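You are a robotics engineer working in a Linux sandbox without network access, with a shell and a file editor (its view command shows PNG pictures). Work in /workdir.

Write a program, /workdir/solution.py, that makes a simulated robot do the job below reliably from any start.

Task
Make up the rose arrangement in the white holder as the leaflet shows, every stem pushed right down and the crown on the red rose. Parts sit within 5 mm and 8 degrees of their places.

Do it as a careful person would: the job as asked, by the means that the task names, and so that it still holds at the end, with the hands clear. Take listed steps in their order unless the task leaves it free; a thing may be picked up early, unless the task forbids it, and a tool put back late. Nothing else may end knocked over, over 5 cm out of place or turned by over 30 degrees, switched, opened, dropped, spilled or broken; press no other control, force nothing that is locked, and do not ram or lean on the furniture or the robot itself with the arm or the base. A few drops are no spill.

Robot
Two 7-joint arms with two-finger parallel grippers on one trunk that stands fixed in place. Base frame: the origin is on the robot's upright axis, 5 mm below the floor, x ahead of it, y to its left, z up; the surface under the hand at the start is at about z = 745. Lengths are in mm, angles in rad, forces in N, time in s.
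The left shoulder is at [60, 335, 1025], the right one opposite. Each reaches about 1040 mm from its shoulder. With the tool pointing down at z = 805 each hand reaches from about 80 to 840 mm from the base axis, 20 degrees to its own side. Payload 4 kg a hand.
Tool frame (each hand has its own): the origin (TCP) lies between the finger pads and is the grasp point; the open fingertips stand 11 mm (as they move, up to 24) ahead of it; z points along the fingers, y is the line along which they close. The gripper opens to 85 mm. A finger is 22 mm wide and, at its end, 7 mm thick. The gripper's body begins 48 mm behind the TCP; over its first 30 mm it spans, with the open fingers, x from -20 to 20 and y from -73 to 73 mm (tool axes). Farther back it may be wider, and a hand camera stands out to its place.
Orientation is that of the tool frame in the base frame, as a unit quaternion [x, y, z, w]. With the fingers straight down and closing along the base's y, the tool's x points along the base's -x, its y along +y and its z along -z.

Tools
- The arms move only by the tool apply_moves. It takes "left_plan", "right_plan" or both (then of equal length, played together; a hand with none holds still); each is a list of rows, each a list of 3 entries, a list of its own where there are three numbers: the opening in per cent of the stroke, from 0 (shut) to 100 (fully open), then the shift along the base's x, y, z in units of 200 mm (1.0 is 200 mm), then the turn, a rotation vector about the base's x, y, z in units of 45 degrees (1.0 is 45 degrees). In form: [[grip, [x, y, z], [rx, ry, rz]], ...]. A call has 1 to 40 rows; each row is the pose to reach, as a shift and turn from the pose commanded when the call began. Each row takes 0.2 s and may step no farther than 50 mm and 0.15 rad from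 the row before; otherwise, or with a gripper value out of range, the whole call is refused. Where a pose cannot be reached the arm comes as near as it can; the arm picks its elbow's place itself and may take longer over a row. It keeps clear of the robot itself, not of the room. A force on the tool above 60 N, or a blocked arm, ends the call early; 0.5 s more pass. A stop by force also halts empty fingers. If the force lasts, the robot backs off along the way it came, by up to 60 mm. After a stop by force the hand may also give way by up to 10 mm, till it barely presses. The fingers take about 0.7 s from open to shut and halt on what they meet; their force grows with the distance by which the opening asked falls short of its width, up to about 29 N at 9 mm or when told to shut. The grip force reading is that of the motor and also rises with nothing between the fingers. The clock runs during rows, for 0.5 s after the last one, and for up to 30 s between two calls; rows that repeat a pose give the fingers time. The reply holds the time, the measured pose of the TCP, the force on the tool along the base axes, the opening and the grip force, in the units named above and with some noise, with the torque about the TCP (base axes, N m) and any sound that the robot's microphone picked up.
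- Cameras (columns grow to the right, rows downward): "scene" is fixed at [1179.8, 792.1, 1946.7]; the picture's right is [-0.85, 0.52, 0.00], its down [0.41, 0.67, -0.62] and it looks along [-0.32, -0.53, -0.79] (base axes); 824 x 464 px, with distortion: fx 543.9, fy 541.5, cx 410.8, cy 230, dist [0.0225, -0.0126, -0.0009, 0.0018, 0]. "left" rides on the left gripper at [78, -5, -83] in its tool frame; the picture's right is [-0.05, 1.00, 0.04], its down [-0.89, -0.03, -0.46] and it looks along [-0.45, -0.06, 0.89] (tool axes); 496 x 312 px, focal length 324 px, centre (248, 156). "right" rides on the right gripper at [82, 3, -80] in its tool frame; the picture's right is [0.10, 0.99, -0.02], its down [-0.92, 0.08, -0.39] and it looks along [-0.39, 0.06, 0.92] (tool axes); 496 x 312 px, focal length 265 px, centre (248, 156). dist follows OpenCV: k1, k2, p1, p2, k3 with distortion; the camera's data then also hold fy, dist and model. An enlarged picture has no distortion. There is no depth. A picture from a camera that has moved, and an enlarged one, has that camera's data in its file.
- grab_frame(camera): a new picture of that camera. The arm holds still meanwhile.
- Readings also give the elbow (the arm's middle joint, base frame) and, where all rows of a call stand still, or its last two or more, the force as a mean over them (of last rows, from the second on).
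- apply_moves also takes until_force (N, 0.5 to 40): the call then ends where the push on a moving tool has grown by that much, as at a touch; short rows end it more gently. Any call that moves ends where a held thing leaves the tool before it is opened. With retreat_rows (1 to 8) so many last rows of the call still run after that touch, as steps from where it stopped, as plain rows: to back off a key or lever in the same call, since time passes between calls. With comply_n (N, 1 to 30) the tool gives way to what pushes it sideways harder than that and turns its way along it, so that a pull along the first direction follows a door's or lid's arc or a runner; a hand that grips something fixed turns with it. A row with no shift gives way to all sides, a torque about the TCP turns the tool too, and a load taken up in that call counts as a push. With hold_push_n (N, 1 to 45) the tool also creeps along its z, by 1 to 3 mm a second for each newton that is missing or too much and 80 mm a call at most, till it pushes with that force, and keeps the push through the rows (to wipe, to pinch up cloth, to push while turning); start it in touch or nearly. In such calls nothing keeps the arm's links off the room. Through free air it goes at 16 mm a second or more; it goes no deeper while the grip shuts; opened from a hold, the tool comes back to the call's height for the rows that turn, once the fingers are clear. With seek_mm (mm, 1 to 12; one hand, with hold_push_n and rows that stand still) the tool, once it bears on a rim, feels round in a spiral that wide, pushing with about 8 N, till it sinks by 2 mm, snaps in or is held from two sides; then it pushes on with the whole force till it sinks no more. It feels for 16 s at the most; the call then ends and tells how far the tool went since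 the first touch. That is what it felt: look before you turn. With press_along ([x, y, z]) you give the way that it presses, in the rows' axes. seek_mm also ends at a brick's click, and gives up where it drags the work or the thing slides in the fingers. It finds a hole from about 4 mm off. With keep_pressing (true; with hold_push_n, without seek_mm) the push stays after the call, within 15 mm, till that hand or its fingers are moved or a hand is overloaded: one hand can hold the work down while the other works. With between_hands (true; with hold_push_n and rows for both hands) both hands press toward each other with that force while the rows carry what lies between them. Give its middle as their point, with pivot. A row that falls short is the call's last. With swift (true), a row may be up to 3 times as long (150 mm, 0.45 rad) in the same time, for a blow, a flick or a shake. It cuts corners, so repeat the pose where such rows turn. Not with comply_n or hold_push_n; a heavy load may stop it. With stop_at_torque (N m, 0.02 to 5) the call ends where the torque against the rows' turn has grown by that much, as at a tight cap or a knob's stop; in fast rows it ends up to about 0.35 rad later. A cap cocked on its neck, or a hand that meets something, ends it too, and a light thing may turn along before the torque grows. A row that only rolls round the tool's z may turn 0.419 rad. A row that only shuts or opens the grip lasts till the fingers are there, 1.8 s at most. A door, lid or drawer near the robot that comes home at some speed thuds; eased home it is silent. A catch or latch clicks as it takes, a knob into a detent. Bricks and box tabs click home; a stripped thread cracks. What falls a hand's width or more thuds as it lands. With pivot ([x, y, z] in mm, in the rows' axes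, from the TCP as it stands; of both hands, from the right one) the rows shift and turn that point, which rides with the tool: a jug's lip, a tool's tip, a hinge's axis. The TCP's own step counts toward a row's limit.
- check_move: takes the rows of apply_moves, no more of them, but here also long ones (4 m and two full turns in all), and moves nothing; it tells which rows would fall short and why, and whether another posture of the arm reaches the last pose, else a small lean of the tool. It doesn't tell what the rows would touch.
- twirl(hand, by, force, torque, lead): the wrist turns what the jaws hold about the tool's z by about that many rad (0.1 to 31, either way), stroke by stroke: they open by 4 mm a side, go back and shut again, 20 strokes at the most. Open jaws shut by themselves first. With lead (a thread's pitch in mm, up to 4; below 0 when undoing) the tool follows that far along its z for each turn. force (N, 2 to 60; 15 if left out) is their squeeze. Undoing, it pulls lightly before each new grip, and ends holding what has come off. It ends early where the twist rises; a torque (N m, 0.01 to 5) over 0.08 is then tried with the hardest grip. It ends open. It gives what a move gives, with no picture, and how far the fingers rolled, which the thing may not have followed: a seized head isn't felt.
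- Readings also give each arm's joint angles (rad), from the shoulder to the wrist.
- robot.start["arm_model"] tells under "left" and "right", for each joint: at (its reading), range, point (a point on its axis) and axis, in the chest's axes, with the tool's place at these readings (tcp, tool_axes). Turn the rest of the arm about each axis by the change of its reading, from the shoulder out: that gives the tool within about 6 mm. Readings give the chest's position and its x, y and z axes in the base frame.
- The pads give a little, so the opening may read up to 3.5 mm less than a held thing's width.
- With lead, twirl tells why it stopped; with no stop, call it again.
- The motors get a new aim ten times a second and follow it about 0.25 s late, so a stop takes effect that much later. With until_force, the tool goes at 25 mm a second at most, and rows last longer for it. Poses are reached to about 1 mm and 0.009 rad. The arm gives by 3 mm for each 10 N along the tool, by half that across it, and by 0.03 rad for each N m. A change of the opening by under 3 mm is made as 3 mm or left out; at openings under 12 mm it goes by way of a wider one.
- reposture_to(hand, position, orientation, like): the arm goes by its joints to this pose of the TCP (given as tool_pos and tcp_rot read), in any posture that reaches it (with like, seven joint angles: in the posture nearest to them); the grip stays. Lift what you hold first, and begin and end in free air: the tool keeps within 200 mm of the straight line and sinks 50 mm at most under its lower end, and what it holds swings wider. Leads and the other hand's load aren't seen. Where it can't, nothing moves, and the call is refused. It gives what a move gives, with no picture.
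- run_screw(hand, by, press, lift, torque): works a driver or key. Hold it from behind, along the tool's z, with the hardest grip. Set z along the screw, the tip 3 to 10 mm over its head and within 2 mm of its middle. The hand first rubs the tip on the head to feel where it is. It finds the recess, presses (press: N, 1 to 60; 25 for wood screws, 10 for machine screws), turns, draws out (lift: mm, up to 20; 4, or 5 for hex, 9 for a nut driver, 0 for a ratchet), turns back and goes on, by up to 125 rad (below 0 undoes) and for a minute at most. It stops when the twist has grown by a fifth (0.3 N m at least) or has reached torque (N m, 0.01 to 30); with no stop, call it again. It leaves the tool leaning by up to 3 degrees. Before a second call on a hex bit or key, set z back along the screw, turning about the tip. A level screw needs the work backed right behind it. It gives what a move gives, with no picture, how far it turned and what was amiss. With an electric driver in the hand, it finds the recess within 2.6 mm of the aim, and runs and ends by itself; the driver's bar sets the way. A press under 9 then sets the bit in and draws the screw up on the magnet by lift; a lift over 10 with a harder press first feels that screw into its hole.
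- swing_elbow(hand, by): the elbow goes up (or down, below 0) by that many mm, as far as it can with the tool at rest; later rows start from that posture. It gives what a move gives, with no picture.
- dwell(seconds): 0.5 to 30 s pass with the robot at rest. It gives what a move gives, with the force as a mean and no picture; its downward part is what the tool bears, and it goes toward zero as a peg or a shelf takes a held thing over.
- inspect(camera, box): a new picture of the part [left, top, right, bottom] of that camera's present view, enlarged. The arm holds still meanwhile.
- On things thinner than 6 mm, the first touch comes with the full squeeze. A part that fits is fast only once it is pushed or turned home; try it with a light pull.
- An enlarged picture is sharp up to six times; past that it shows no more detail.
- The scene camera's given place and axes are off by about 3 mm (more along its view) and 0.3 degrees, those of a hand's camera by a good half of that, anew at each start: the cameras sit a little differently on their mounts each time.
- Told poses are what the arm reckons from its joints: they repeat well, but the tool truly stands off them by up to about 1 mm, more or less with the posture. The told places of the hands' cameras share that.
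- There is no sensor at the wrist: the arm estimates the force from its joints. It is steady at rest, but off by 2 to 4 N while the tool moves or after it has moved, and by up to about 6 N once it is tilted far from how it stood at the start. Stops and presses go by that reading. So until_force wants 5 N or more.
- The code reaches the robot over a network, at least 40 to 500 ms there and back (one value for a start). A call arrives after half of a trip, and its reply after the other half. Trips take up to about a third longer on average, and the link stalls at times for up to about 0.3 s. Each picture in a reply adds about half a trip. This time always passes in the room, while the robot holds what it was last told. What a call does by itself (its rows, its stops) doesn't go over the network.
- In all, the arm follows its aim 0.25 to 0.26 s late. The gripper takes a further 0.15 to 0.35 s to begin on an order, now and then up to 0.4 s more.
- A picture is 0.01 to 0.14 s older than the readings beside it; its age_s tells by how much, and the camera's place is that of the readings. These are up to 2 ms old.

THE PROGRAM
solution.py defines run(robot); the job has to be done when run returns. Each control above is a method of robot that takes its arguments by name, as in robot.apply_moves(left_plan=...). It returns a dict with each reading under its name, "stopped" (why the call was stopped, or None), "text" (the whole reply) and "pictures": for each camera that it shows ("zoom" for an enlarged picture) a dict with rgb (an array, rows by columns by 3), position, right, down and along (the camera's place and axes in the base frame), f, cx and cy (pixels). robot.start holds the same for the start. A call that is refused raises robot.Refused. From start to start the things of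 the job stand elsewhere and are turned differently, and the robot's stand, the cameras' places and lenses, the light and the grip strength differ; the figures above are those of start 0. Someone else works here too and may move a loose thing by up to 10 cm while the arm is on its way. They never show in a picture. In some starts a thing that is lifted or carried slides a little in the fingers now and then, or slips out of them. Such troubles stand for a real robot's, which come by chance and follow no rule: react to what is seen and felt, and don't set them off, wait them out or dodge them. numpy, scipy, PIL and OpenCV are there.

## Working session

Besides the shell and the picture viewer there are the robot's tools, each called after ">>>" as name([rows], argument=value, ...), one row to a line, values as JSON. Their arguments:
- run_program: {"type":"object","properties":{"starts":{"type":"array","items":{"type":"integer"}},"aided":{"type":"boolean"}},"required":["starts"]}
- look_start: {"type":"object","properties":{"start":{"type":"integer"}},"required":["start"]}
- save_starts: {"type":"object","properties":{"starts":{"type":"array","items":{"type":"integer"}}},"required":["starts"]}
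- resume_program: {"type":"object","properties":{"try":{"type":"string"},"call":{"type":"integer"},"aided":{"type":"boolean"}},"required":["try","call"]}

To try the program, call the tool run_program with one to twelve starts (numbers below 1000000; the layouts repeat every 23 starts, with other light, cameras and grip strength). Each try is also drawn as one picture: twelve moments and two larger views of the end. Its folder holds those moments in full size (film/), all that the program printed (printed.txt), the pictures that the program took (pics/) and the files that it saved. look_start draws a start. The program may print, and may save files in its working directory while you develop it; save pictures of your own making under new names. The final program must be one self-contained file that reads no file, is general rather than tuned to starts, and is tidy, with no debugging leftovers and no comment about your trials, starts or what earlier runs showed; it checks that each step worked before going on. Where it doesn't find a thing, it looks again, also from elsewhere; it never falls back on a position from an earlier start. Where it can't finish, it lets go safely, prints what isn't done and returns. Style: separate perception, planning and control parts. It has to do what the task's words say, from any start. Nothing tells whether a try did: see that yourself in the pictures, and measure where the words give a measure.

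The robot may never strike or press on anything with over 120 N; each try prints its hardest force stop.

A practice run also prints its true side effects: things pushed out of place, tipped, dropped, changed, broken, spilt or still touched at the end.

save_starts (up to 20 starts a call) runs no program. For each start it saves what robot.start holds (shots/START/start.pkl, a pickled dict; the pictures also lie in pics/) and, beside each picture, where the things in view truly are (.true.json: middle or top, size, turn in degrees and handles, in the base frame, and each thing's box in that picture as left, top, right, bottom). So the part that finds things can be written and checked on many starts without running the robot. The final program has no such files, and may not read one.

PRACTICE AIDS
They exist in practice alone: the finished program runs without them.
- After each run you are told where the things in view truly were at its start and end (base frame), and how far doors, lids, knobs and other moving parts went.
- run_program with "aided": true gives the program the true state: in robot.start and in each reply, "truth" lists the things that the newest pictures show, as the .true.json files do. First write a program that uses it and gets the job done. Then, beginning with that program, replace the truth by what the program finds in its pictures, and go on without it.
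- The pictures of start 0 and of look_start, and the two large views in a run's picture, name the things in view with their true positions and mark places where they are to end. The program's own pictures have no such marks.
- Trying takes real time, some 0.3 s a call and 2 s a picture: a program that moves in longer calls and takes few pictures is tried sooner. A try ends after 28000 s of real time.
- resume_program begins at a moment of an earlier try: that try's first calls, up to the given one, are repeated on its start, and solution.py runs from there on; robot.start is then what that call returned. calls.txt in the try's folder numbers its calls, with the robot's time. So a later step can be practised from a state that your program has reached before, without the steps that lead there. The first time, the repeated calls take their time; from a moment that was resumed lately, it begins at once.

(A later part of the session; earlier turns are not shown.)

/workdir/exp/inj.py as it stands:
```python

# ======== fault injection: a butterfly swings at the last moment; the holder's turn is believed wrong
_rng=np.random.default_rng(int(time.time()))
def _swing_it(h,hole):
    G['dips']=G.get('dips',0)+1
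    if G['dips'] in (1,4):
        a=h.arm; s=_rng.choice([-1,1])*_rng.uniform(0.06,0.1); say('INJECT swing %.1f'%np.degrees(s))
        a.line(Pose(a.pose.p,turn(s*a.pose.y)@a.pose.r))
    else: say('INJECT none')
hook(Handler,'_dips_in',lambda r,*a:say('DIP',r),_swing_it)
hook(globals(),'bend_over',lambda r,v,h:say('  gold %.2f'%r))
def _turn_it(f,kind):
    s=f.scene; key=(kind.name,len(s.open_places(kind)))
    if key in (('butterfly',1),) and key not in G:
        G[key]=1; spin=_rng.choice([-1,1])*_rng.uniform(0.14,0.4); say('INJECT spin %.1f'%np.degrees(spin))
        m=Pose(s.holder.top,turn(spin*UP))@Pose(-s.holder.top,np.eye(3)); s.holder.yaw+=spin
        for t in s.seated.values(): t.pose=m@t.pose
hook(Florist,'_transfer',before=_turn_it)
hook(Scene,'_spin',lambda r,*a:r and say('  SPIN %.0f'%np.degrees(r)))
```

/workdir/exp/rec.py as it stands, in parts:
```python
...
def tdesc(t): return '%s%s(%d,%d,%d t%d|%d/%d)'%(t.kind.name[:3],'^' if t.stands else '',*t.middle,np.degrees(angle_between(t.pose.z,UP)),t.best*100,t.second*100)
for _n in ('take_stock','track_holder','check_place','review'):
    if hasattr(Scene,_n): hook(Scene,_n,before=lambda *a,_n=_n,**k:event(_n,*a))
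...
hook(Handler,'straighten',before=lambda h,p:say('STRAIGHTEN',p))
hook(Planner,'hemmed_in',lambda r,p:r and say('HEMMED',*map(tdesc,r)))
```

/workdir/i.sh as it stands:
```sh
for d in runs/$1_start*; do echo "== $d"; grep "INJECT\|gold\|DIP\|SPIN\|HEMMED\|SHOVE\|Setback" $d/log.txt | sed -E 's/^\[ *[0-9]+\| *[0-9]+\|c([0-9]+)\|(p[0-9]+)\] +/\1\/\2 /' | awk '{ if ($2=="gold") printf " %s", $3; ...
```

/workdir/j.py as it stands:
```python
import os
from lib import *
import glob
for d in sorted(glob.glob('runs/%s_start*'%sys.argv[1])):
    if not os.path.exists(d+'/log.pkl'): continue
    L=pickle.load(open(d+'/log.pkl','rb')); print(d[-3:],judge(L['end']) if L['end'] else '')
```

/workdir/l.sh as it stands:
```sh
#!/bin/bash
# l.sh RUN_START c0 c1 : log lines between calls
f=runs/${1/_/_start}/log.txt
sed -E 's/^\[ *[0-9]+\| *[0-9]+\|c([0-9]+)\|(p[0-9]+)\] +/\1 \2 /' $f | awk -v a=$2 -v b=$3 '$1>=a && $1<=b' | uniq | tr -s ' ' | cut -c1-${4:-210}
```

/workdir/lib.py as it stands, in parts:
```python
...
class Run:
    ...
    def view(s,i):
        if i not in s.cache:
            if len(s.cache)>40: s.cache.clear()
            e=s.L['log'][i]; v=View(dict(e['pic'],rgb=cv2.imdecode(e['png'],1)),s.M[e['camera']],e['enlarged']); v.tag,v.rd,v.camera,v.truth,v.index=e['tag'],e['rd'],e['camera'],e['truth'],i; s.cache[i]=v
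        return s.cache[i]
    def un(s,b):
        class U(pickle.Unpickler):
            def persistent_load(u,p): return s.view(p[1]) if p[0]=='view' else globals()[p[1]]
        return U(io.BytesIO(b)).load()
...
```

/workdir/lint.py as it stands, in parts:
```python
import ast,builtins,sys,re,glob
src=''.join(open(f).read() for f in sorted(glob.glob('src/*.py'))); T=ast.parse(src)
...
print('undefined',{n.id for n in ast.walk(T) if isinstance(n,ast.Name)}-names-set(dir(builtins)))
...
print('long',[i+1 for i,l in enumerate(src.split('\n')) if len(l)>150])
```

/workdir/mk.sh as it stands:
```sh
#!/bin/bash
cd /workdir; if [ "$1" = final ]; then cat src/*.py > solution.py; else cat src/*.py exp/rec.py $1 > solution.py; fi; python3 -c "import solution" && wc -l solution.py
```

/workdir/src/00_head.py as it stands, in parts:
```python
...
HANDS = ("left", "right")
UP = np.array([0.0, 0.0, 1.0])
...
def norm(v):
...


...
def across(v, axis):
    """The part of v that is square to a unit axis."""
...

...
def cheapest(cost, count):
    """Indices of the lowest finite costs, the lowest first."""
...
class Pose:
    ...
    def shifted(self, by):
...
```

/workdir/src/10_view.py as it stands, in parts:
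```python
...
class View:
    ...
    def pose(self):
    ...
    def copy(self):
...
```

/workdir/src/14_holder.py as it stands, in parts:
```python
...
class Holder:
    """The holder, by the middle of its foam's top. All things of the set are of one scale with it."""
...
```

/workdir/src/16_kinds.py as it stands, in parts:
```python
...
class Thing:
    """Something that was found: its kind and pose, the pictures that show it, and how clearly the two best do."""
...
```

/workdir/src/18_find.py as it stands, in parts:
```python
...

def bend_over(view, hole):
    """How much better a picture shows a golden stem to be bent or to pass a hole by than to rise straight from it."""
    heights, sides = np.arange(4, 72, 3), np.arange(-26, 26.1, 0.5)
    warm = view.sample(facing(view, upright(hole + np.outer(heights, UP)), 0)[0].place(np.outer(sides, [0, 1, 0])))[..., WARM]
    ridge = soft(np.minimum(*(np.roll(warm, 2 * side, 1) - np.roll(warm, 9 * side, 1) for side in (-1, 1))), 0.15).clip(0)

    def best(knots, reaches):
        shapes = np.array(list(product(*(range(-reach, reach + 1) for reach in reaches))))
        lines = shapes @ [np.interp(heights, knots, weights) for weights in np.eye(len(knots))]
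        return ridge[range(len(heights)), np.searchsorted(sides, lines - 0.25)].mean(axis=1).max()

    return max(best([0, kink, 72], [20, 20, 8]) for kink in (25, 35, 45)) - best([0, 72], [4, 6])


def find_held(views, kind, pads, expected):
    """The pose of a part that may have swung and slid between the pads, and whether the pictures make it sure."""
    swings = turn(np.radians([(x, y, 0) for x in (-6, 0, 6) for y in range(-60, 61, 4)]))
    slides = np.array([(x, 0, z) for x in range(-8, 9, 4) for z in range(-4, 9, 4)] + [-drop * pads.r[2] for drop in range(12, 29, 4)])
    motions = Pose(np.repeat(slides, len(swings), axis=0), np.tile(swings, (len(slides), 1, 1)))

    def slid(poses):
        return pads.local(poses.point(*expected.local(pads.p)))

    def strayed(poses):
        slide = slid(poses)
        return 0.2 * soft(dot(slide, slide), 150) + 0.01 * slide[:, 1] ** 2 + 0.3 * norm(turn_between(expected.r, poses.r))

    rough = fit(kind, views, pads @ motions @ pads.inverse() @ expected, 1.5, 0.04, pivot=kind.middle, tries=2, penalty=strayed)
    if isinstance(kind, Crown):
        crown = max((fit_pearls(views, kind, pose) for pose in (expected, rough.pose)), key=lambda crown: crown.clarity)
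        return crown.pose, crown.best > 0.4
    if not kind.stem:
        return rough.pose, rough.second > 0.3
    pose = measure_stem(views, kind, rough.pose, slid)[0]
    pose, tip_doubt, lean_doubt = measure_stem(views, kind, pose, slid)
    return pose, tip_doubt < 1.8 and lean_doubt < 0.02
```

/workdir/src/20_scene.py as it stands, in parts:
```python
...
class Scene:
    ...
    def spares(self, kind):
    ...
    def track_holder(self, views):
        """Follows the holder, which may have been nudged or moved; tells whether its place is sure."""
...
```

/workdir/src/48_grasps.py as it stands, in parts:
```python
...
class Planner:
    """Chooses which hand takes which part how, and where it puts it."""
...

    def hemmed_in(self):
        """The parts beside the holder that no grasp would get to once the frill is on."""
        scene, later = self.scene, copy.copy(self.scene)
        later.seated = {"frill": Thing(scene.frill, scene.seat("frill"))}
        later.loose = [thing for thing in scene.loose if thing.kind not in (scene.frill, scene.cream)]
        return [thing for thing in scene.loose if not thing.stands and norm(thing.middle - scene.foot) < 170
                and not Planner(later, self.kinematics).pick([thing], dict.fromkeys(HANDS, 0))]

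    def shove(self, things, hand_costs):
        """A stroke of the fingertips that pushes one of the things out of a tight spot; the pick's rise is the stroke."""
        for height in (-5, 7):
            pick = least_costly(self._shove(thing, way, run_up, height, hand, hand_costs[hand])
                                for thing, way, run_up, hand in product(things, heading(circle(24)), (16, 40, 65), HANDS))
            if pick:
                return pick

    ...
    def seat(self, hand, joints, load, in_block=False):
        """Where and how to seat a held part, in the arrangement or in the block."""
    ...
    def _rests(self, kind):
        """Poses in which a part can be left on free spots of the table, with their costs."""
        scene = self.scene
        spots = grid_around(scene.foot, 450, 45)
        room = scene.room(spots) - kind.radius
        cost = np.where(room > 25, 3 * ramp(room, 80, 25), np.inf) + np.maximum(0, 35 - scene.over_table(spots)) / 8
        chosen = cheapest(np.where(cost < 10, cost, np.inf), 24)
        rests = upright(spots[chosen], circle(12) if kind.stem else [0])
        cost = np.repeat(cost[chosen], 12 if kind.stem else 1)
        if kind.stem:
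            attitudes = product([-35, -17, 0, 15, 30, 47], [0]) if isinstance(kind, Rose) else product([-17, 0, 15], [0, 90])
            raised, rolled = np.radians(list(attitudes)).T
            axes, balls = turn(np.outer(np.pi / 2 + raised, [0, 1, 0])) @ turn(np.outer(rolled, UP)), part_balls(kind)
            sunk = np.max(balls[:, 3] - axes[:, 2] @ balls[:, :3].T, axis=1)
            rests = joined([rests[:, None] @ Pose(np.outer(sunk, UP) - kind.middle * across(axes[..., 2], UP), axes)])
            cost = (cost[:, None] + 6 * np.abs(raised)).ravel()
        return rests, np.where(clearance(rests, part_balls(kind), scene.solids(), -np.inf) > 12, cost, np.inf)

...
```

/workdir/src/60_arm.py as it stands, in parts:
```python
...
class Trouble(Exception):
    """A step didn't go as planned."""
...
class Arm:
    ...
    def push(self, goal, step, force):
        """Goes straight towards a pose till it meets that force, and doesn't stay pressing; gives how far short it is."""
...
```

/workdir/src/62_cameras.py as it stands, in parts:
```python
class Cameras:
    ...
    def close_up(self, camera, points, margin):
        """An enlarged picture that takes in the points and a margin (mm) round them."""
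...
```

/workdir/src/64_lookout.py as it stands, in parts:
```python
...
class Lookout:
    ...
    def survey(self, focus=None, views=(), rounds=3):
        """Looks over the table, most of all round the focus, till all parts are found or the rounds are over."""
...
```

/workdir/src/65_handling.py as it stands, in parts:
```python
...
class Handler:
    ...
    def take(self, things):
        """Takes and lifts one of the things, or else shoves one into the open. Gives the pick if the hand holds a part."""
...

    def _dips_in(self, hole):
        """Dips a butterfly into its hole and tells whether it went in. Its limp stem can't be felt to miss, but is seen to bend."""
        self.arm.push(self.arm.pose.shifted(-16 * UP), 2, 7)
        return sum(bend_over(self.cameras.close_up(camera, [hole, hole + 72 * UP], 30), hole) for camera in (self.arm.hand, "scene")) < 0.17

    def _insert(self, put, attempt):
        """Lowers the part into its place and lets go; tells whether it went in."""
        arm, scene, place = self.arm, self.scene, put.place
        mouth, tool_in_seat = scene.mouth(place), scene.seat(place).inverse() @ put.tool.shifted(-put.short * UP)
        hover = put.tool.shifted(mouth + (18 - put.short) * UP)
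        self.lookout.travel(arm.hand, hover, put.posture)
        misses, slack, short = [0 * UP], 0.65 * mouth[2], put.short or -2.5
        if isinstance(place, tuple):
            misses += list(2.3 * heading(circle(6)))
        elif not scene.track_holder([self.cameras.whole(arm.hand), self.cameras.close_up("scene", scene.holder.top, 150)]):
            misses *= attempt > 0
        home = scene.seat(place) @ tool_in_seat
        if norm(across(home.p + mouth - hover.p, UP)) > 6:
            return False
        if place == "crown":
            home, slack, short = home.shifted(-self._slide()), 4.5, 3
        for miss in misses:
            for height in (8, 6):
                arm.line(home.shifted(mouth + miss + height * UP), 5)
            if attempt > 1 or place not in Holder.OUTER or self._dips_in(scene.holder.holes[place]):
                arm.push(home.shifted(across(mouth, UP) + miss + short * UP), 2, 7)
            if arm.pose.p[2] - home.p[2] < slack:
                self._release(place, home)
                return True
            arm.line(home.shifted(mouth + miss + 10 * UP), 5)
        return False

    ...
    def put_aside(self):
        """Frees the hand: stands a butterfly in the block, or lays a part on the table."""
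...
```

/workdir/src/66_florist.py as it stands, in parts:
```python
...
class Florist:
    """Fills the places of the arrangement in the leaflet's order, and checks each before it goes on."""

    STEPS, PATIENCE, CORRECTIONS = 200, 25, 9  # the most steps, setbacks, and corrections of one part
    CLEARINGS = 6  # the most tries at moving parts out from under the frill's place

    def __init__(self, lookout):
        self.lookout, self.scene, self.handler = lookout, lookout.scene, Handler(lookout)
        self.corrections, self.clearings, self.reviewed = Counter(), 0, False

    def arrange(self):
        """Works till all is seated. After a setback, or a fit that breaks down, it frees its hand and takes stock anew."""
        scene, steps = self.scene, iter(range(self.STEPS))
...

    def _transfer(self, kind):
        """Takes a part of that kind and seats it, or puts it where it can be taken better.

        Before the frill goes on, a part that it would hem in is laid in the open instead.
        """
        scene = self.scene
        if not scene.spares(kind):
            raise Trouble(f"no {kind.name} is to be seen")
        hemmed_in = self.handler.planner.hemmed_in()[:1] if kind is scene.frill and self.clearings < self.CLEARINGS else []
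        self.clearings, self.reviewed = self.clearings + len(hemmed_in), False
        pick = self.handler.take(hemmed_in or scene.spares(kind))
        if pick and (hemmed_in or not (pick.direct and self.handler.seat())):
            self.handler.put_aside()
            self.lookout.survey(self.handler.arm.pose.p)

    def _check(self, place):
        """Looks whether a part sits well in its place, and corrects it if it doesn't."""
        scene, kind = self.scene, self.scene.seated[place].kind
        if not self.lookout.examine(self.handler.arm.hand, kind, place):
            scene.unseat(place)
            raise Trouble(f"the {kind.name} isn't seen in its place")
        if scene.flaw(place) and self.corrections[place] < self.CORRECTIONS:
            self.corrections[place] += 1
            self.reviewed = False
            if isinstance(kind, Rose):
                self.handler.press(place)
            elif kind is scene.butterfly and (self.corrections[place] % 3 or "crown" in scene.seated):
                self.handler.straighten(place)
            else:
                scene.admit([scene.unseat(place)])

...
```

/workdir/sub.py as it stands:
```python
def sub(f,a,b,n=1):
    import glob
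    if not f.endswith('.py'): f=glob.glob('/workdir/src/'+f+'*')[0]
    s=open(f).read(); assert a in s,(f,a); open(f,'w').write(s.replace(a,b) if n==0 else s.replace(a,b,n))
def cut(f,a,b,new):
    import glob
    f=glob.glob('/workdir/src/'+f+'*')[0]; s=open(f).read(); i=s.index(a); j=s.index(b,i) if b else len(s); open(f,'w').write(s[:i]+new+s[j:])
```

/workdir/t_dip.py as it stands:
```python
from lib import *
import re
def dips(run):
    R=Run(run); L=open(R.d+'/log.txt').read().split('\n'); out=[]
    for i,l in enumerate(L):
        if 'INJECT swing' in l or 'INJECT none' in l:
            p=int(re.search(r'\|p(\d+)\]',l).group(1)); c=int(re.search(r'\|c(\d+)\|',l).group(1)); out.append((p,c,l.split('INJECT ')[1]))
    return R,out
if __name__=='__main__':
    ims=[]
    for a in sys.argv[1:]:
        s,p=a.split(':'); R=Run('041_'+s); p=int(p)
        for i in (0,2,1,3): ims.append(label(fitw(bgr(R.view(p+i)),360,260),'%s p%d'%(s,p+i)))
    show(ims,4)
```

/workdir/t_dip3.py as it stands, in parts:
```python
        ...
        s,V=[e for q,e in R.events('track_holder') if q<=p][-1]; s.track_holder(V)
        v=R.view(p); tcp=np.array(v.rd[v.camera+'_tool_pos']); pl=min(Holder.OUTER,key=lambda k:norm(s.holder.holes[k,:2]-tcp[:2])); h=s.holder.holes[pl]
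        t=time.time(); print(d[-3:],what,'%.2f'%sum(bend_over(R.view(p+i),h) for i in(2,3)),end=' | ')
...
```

```bash
cd /workdir && cat > e1.py <<'EOF'
from sub import sub,cut
cut('48','    def hemmed_in','    def shove','''    def in_the_way(self):
        """The parts that have fallen into the holder or, before the frill is on, those that no grasp would get to under it."""
        scene, later = self.scene, copy.copy(self.scene)
        near = [thing for thing in scene.loose if not thing.stands and norm(across(thing.middle - scene.foot, UP)) < 170]
        if scene.seated:
            return [thing for thing in near if thing.middle[2] > scene.holder.top[2]]
        later.seated = {"frill": Thing(scene.frill, scene.seat("frill"))}
        later.loose = [thing for thing in scene.loose if thing.kind not in (scene.frill, scene.cream)]
        return [thing for thing in near if not Planner(later, self.kinematics).pick([thing], dict.fromkeys(HANDS, 0))]

''')
sub('48','''        chosen = cheapest(np.where(cost < 10''','''        cost += np.maximum(0, norm(spots[:, :2]) - 750) / 40
        chosen = cheapest(np.where(cost < 10''')
sub('66',"moving parts out from under the frill's place","moving parts out of the way")
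cut('66','    def _transfer','    def _check','''    def _transfer(self, kind):
        """Takes a part that is in the way, or else one of that kind. Seats it, or puts it where it can be taken better."""
        scene = self.scene
        if not scene.spares(kind):
            raise Trouble(f"no {kind.name} is to be seen")
        first = self.handler.planner.in_the_way()[:1] if self.clearings < self.CLEARINGS else []
        self.clearings, self.reviewed = self.clearings + len(first), False
        pick = self.handler.take(first or scene.spares(kind))
        if pick and not (pick.thing.kind is kind and pick.direct and self.handler.seat()):
            self.handler.put_aside()
            self.lookout.survey(self.handler.arm.pose.p)

''')
cut('65','    def _dips_in','    def _insert','''    def _dips_in(self, hole):
        """Dips a butterfly into its hole and tells whether it went in. If it misses, its limp stem may bend with no force to feel."""
        views = (self.cameras.close_up(camera, [hole, hole + 72 * UP], 30) for camera in (self.arm.hand, "scene"))
        return self.arm.push(self.arm.pose.shifted(-16 * UP), 2, 7) < 5 and sum(bend_over(view, hole) for view in views) < 0.17

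''')
cut('65','''        views = (self.cameras.close_up(camera, [hole''','    def _insert','''        if self.arm.push(self.arm.pose.shifted(-16 * UP), 2, 7) > 5:
            return False
        views = [self.cameras.close_up(camera, [hole, hole + 72 * UP], 30) for camera in (self.arm.hand, "scene")]
        return sum(bend_over(view, hole) for view in views) < 0.2

''')
EOF
python3 e1.py && sed -i "s/'hemmed_in'/'in_the_way'/" exp/rec.py && ./mk.sh exp/inj.py; ./l.sh 042_136 46 100 400 | grep -v "holder True" | sed -E 's/(lea|blo|red\^|cro|but\^|cre\^|fri)\([^)]*\) ?//g' | cut -c1-170 | head -20
```

```text
2629 solution.py
46 p20 stock True 8 cre(601,-60,761 t93|70/67) cre(648,-181,760 t95|73/64) cre(475,-92,763 t137|62/62) but^(521,-362,875 t3|23
46 p20 PICK right cre(601,-60,761 t93|70/67) cost 0.6 lean 35 w59 direct True
46 p20 PICK None
46 p20 HEMMED cre(648,-181,760 t95|73/64)
46 p20 PICK None
46 p20 SHOVE right cre(648,-181,760 t95|73/64) cost -0.7 [-50. 86.6 0. ]
51 p21 again cre(648,-181,761 t95|77/77) 0.77 moved [-0.1 -0.1 0.3] ERR [-0.3 -1.7 0.1] tilt 95.1/90
76 p28 stock True 7 cre(602,-59,761 t90|73/69) cre(613,-108,766 t88|72/68) cre(477,-86,763 t131|67/57) but^(517,-362,869 t2|26
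76 p28 PICK right cre(602,-59,761 t90|73/69) cost 22.2 lean -59 w56 direct False
76 p28 PICK None
76 p28 HEMMED cre(613,-108,766 t88|72/68)
76 p28 PICK None
76 p28 SHOVE None
76 p28 ! Trouble there is no way to take a cream rose
76 p28 Setback: there is no way to take a cream rose.
95 p37 stock True 7 cre(602,-59,761 t90|73/69) cre(612,-109,764 t90|67/60) cre(473,-95,760 t141|50/44) but^(514,-363,869 t3|36
95 p37 PICK right cre(602,-59,761 t90|73/69) cost 22.2 lean -59 w56 direct False
95 p37 PICK None
95 p37 HEMMED cre(612,-109,764 t90|67/60)
95 p37 PICK None
```

>>> run_program(starts=[136,99,176,179,181], aided=true)

```text
start 136: the program ran to its end; ended at 1950 s after 894 calls; force stops 0; side effects: none; picture: runs/043_start136/film.png
truly, at the start (base frame, mm): flower holder middle [740.0, -82.0, 792.0], turned -149.0 degrees; pleated frill middle [935.0, 134.0, 775.0], turned 38.0 degrees; cream stem rose middle [615.0, -78.0, 763.0], turned -145.0 degrees; cream stem rose middle [471.0, -106.0, 779.0], turned -82.0 degrees; cream stem rose middle [635.0, -162.0, 763.0], turned 39.0 degrees; cream stem rose middle [527.0, -214.0, 793.0], turned 155.0 degrees; cream stem rose middle [590.0, -254.0, 793.0], turned -122.0 degrees; cream stem rose middle [525.0, -290.0, 793.0], turned -64.0 degrees; red stem rose middle [459.0, -248.0, 805.0], turned -144.0 degrees; butterfly pick middle [642.0, -297.0, 817.0], turned -152.0 degrees; butterfly pick middle [582.0, -323.0, 816.0], turned -152.0 degrees; butterfly pick middle [516.0, -363.0, 817.0], turned -152.0 degrees; little crown middle [581.0, 83.0, 751.0], turned 1.0 degrees; stem block middle [537.0, -237.0, 760.0], turned -152.0 degrees
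truly, at the end (base frame, mm): flower holder middle [739.0, -83.0, 792.0], turned -149.0 degrees; pleated frill middle [738.0, -82.0, 849.0], turned 18.0 degrees; cream stem rose middle [786.0, -110.0, 846.0], turned 176.0 degrees; cream stem rose middle [739.0, -139.0, 846.0], turned -3.0 degrees; cream stem rose middle [787.0, -56.0, 846.0], turned 22.0 degrees; cream stem rose middle [689.0, -56.0, 846.0], turned -170.0 degrees; cream stem rose middle [690.0, -111.0, 846.0], turned -98.0 degrees; cream stem rose middle [736.0, -28.0, 846.0], turned -44.0 degrees; red stem rose middle [741.0, -85.0, 859.0], turned -141.0 degrees; butterfly pick middle [672.0, -85.0, 870.0], turned 90.0 degrees; butterfly pick middle [773.0, -23.0, 870.0], turned 151.0 degrees; butterfly pick middle [774.0, -141.0, 870.0], turned 30.0 degrees; little crown middle [741.0, -86.0, 915.0], turned 45.0 degrees
The arrangement is complete.

start 99: the program ran to its end; ended at 1475 s after 780 calls; force stops 0; side effects: none; picture: runs/043_start99/film.png
truly, at the start (base frame, mm): flower holder middle [684.0, 145.0, 789.0], turned -18.0 degrees; pleated frill middle [910.0, 336.0, 772.0], turned -161.0 degrees; cream stem rose middle [681.0, -53.0, 760.0], turned -165.0 degrees; cream stem rose middle [346.0, -81.0, 760.0], turned 1.0 degrees; cream stem rose middle [813.0, -27.0, 776.0], turned -102.0 degrees; cream stem rose middle [579.0, -149.0, 790.0], turned -143.0 degrees; cream stem rose middle [657.0, -153.0, 790.0], turned -68.0 degrees; cream stem rose middle [617.0, -215.0, 790.0], turned -19.0 degrees; red stem rose middle [517.0, -230.0, 778.0], turned -79.0 degrees; butterfly pick middle [727.0, -150.0, 814.0], turned -123.0 degrees; butterfly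 pick middle [687.0, -211.0, 814.0], turned -123.0 degrees; butterfly pick middle [649.0, -271.0, 814.0], turned -123.0 degrees; little crown middle [685.0, 401.0, 748.0], turned -49.0 degrees
truly, at the end (base frame, mm): flower holder middle [684.0, 144.0, 789.0], turned -19.0 degrees; pleated frill middle [684.0, 144.0, 847.0], turned -171.0 degrees; cream stem rose middle [630.0, 164.0, 844.0], turned -33.0 degrees; cream stem rose middle [695.0, 91.0, 844.0], turned -9.0 degrees; cream stem rose middle [736.0, 128.0, 844.0], turned 173.0 degrees; cream stem rose middle [727.0, 180.0, 844.0], turned -109.0 degrees; cream stem rose middle [642.0, 108.0, 844.0], turned -53.0 degrees; cream stem rose middle [671.0, 198.0, 844.0], turned 19.0 degrees; red stem rose middle [681.0, 144.0, 857.0], turned -55.0 degrees; butterfly pick middle [705.0, 209.0, 868.0], turned 163.0 degrees; butterfly pick middle [616.0, 130.0, 868.0], turned -81.0 degrees; butterfly pick middle [729.0, 93.0, 868.0], turned -139.0 degrees; little crown middle [681.0, 144.0, 914.0], turned -138.0 degrees
The arrangement is complete.

start 176: the program ran to its end; ended at 1959 s after 865 calls; force stops 0; side effects: none; picture: runs/043_start176/film.png
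truly, at the start (base frame, mm): flower holder middle [693.0, -167.0, 795.0], turned 134.0 degrees; pleated frill middle [911.0, 117.0, 778.0], turned 163.0 degrees; cream stem rose middle [445.0, -187.0, 795.0], turned 43.0 degrees; cream stem rose middle [352.0, -174.0, 767.0], turned 148.0 degrees; cream stem rose middle [519.0, -210.0, 795.0], turned 137.0 degrees; cream stem rose middle [465.0, -262.0, 795.0], turned 153.0 degrees; cream stem rose middle [532.0, -284.0, 795.0], turned -82.0 degrees; cream stem rose middle [481.0, -332.0, 795.0], turned -35.0 degrees; red stem rose middle [400.0, -413.0, 767.0], turned 44.0 degrees; butterfly pick middle [596.0, -309.0, 819.0], turned -137.0 degrees; butterfly pick middle [544.0, -356.0, 819.0], turned -137.0 degrees; butterfly pick middle [491.0, -404.0, 819.0], turned -137.0 degrees; little crown middle [549.0, 5.0, 754.0], turned -108.0 degrees; stem block middle [479.0, -278.0, 763.0], turned -137.0 degrees
truly, at the end (base frame, mm): flower holder middle [691.0, -165.0, 795.0], turned 136.0 degrees; pleated frill middle [693.0, -166.0, 851.0], turned 134.0 degrees; cream stem rose middle [704.0, -112.0, 848.0], turned 56.0 degrees; cream stem rose middle [743.0, -149.0, 848.0], turned 33.0 degrees; cream stem rose middle [679.0, -219.0, 848.0], turned 149.0 degrees; cream stem rose middle [729.0, -205.0, 848.0], turned -153.0 degrees; cream stem rose middle [651.0, -129.0, 848.0], turned 61.0 degrees; cream stem rose middle [637.0, -180.0, 848.0], turned -22.0 degrees; red stem rose middle [690.0, -163.0, 861.0], turned 53.0 degrees; butterfly pick middle [643.0, -213.0, 872.0], turned -45.0 degrees; butterfly pick middle [758.0, -234.0, 866.0], turned 5.0 degrees; butterfly pick middle [673.0, -101.0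, 872.0], turned 15.0 degrees; little crown middle [549.0, 5.0, 754.0], turned -108.0 degrees
Not done: 1 x butterfly not placed; 1 x crown not placed.

start 179: the program ran to its end; ended at 2353 s after 1126 calls; force stops 0; side effects: none; picture: runs/043_start179/film.png
truly, at the start (base frame, mm): flower holder middle [675.0, -97.0, 795.0], turned 156.0 degrees; pleated frill middle [877.0, 139.0, 777.0], turned 112.0 degrees; cream stem rose middle [408.0, -107.0, 766.0], turned -31.0 degrees; cream stem rose middle [325.0, -181.0, 766.0], turned 153.0 degrees; cream stem rose middle [517.0, -188.0, 795.0], turned 140.0 degrees; cream stem rose middle [466.0, -243.0, 795.0], turned -173.0 degrees; cream stem rose middle [542.0, -262.0, 795.0], turned -79.0 degrees; cream stem rose middle [403.0, -384.0, 766.0], turned -17.0 degrees; red stem rose middle [305.0, -289.0, 766.0], turned 45.0 degrees; butterfly pick middle [612.0, -272.0, 820.0], turned -134.0 degrees; butterfly pick middle [561.0, -331.0, 819.0], turned -134.0 degrees; butterfly pick middle [512.0, -382.0, 819.0], turned -134.0 degrees; little crown middle [578.0, 48.0, 753.0], turned 48.0 degrees; stem block middle [485.0, -259.0, 762.0], turned -134.0 degrees
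truly, at the end (base frame, mm): flower holder middle [671.0, -92.0, 795.0], turned 161.0 degrees; pleated frill middle [673.0, -90.0, 852.0], turned 95.0 degrees; cream stem rose middle [726.0, -111.0, 849.0], turned 106.0 degrees; cream stem rose middle [711.0, -55.0, 849.0], turned 149.0 degrees; cream stem rose middle [659.0, -36.0, 849.0], turned -164.0 degrees; cream stem rose middle [617.0, -75.0, 849.0], turned -97.0 degrees; cream stem rose middle [683.0, -146.0, 849.0], turned -57.0 degrees; cream stem rose middle [630.0, -129.0, 849.0], turned -147.0 degrees; red stem rose middle [669.0, -90.0, 862.0], turned 63.0 degrees; butterfly pick middle [650.0, -152.0, 873.0], turned -33.0 degrees; butterfly pick middle [724.0, -69.0, 886.0], turned -32.0 degrees; butterfly pick middle [621.0, -46.0, 874.0], turned 21.0 degrees; little crown middle [578.0, 48.0, 753.0], turned 48.0 degrees
Not done: 1 x butterfly not placed; 1 x crown not placed; a frill isn't seen to sit true; a butterfly isn't seen to sit true.

start 181: the program ran to its end; ended at 1444 s after 746 calls; force stops 0; side effects: none; picture: runs/043_start181/film.png
truly, at the start (base frame, mm): flower holder middle [650.0, 92.0, 782.0], turned 47.0 degrees; pleated frill middle [833.0, 394.0, 765.0], turned 126.0 degrees; cream stem rose middle [481.0, 102.0, 754.0], turned 153.0 degrees; cream stem rose middle [365.0, -55.0, 754.0], turned -38.0 degrees; cream stem rose middle [559.0, -34.0, 782.0], turned 115.0 degrees; cream stem rose middle [523.0, -93.0, 783.0], turned -159.0 degrees; cream stem rose middle [599.0, -94.0, 783.0], turned -49.0 degrees; cream stem rose middle [562.0, -156.0, 783.0], turned -19.0 degrees; red stem rose middle [418.0, -204.0, 754.0],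 turned 35.0 degrees; butterfly pick middle [667.0, -97.0, 806.0], turned -120.0 degrees; butterfly pick middle [632.0, -157.0, 806.0], turned -120.0 degrees; butterfly pick middle [597.0, -218.0, 806.0], turned -120.0 degrees; little crown middle [756.0, 264.0, 742.0], turned -41.0 degrees; stem block middle [544.0, -106.0, 750.0], turned -120.0 degrees
truly, at the end (base frame, mm): flower holder middle [649.0, 91.0, 782.0], turned 48.0 degrees; pleated frill middle [649.0, 91.0, 838.0], turned 117.0 degrees; cream stem rose middle [594.0, 102.0, 835.0], turned -31.0 degrees; cream stem rose middle [686.0, 131.0, 835.0], turned 72.0 degrees; cream stem rose middle [611.0, 51.0, 835.0], turned 134.0 degrees; cream stem rose middle [632.0, 143.0, 835.0], turned -130.0 degrees; cream stem rose middle [666.0, 41.0, 835.0], turned -50.0 degrees; cream stem rose middle [703.0, 79.0, 835.0], turned 20.0 degrees; red stem rose middle [648.0, 92.0, 847.0], turned 75.0 degrees; butterfly pick middle [636.0, 25.0, 858.0], turned 167.0 degrees; butterfly pick middle [599.0, 136.0, 858.0], turned -135.0 degrees; butterfly pick middle [713.0, 111.0, 858.0], turned -73.0 degrees; little crown middle [648.0, 93.0, 903.0], turned -118.0 degrees
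The arrangement is complete.
```

```bash
cd /workdir && bash i.sh 043 12; python3 j.py 043 | cut -c1-220 | head -8
```

```text
== runs/043_start136

46/p20 HEMMED cre(649,-181,768 t87|75/67) SHOVE
82/p31 HEMMED cre(614,-110,767 t86|71/63) SHOVE
82/p31 Setback: there is no way to take a cream rose.
100/p40 HEMMED cre(612,-112,765 t88|63/35) SHOVE
100/p40 Setback: there is no way to take a cream rose.
119/p49 HEMMED cre(613,-110,767 t87|64/52)
131/p50 Setback: the fingers didn't get to the cream rose.
152/p59 HEMMED cre(612,-110,767 t86|70/67) SHOVE
574/p147 INJECT swing -4.0 0.38 0.52 DIP False
603/p156 INJECT none 0.01 0.02 DIP True
639/p165 INJECT none 0.01 0.01 DIP True

== runs/043_start176

264/p65 Setback: the grasp on the cream rose failed.
426/p102 INJECT swing -4.2 0.33 0.02 DIP False
453/p111 INJECT none 0.02 0.03 DIP True
506/p125 INJECT none 0.01 0.00 DIP True
520/p129 INJECT spin -11.7 S12
601/p149 INJECT swing -5.6 0.11 0.06 DIP True
635/p159 Setback: the grasp on the butterfly failed.
665/p174 Setback: the butterfly isn't seen in its place.
694/p188 Setback: no butterfly is to be seen.
719/p199 Setback: the butterfly isn't seen where it was.
749/p213 Setback: no butterfly is to be seen.

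== runs/043_start179

430/p100 INJECT swing -4.0 0.40 0.01 DIP False
458/p109 INJECT none 0.01 0.00 DIP True
494/p118 INJECT none 0.00 0.00 DIP True
507/p122 INJECT spin -12.7 S12
599/p143 INJECT swing -5.4 0.07 0.11 DIP True
621/p151 Setback: the butterfly isn't seen in its place.
640/p160 HEMMED but(738,-32,914 t65|56/32) SHOVE
647/p161 HEMMED but(734,-33,916 t64|56/32) SHOVE
679/p169 HEMMED but(754,-34,886 t87|59/54) SHOVE
686/p170 Setback: no butterfly is to be seen.
712/p182 HEMMED but(753,-33,889 t88|75/67) SHOVE

== runs/043_start181

51/p22 Setback: the frill isn't seen where it was.
463/p113 INJECT swing -4.2 0.39 0.07 DIP False
490/p122 INJECT none 0.00 0.03 DIP True
527/p131 INJECT none 0.01 0.00 DIP True
565/p140 INJECT spin -16.0 S16
656/p161 INJECT swing -4.8 0.51 0.66 DIP False
685/p170 INJECT none 0.01 0.00 DIP True
== runs/043_start99

473/p106 INJECT swing -4.6 0.14 0.08 DIP False
501/p115 INJECT none 0.00 0.00 DIP True
539/p124 INJECT none 0.02 0.00 DIP True
552/p128 INJECT spin 13.4 S-12
642/p147 INJECT swing -5.5 0.42 0.46 DIP False
672/p156 INJECT none 0.01 0.00 DIP True
136 fri1.4/0 cre1.4/4 cre1.2/4 cre1.6/4 cre1.6/3 cre1.7/4 cre2.1/3 red2.8/3 but1.4/1y-1 but1.0/1y0 but0.5/1y-1 cro3.6/3
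176 fri2.2/0 cre0.4/0 cre1.1/4 cre1.5/4 cre2.4/4 cre2.1/3 cre1.4/2 red2.2/3 but1.3/0y-1 but53.0/52y-71 but1.1/0y-1
179 fri2.8/0 cre2.3/4 cre2.3/4 cre1.7/3 cre1.7/2 cre1.6/0 cre1.3/0 red2.8/4 but5.4/4y-14 but21.8/89y47 but7.7/4y-20
181 fri0.1/0 cre2.0/3 cre0.8/0 cre1.8/0 cre0.6/0 cre1.6/2 cre1.3/3 red1.6/2 but1.2/0y-1 but0.7/0y-3 but0.9/0y-1 cro2.2/2
t99 fri0.1/0 cre2.1/3 cre2.0/2 cre2.4/4 cre1.1/4 cre0.8/0 cre2.5/4 red3.0/3 but1.5/0y2 but0.9/0y-2 but1.1/0y0 cro3.0/3
```

```bash
cd /workdir && cat > t_dip4.py <<'EOF'
from t_dip import *
import glob,lib,inspect
src=open('src/18_find.py').read(); src=src[src.index('def bend_over'):src.index('def find_held')]
src=src.replace("- best([0, 72], [4, 6])","- np.array([best([0, 72], r) for r in ([4,6],[3,4],[3,3],[2,3],[2,2])])"); exec(src)
O={'none':[],'miss':[],'hit':[]}
for d in sorted(glob.glob('runs/04[123]_*')):
    R,D=dips(d); L=open(d+'/log.txt').read().split('INJECT ')
    L=[l for l in L if l.startswith(('swing','none'))]
    E=[(pi,b) for n,pi,c,b in R.L['events'] if n=='track_holder']
    for (p,c,what),l in zip(D,L):
        s,V=R.un([b for q,b in E if q<=p][-1]); s.track_holder(V)
        v=R.view(p)
        if v.tag not in('gold','_dips_in'): continue
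        tcp=np.array(v.rd[v.camera+'_tool_pos']); pl=min(Holder.OUTER,key=lambda k:norm(s.holder.holes[k,:2]-tcp[:2])); h=s.holder.holes[pl]
        g=sum(bend_over(R.view(p+i+2*('041' in d)),h) for i in(0,1))
        miss='DIP False' in l or re.search('CHECK butterfly . False',l)
        O['miss' if miss else 'none' if what=='none' else 'hit'].append(g)
np.set_printoptions(precision=2,suppress=True,linewidth=200)
print(len(O['none']),'none top\n',np.sort(O['none'],axis=0)[-4:].T,'\n',len(O['miss']),'miss low\n',np.sort(O['miss'],axis=0)[:7].T)
EOF
python3 t_dip4.py | head -20
```

```text
19 none top
 [[0.04 0.05 0.05 0.08]
 [0.04 0.05 0.05 0.08]
 [0.04 0.05 0.05 0.08]
 [0.05 0.05 0.05 0.08]
 [0.05 0.05 0.05 0.08]] 
 18 miss low
 [[0.17 0.18 0.22 0.34 0.38 0.4  0.42]
 [0.19 0.24 0.33 0.35 0.43 0.44 0.55]
 [0.19 0.33 0.36 0.42 0.43 0.44 0.62]
 [0.22 0.33 0.38 0.44 0.45 0.47 0.67]
 [0.22 0.41 0.42 0.46 0.52 0.67 0.74]]
```

```bash
cd /workdir && python3 - <<'EOF'
from sub import sub
sub('18','best([0, 72], [4, 6])','best([0, 72], [2, 3])')
sub('65','for view in views) < 0.2','for view in views) < 0.12')
EOF
./mk.sh final && python3 lint.py | head; rm -rf src_bak10; cp -r src src_bak10; cp solution.py solution_044.py; grep -n "open(\|truth\|INJECT\|pickle" solution.py | head
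```

```text
2522 solution.py
undefined set()
unused ['__getitem__', '__matmul__']
attrs? set()
long []
```

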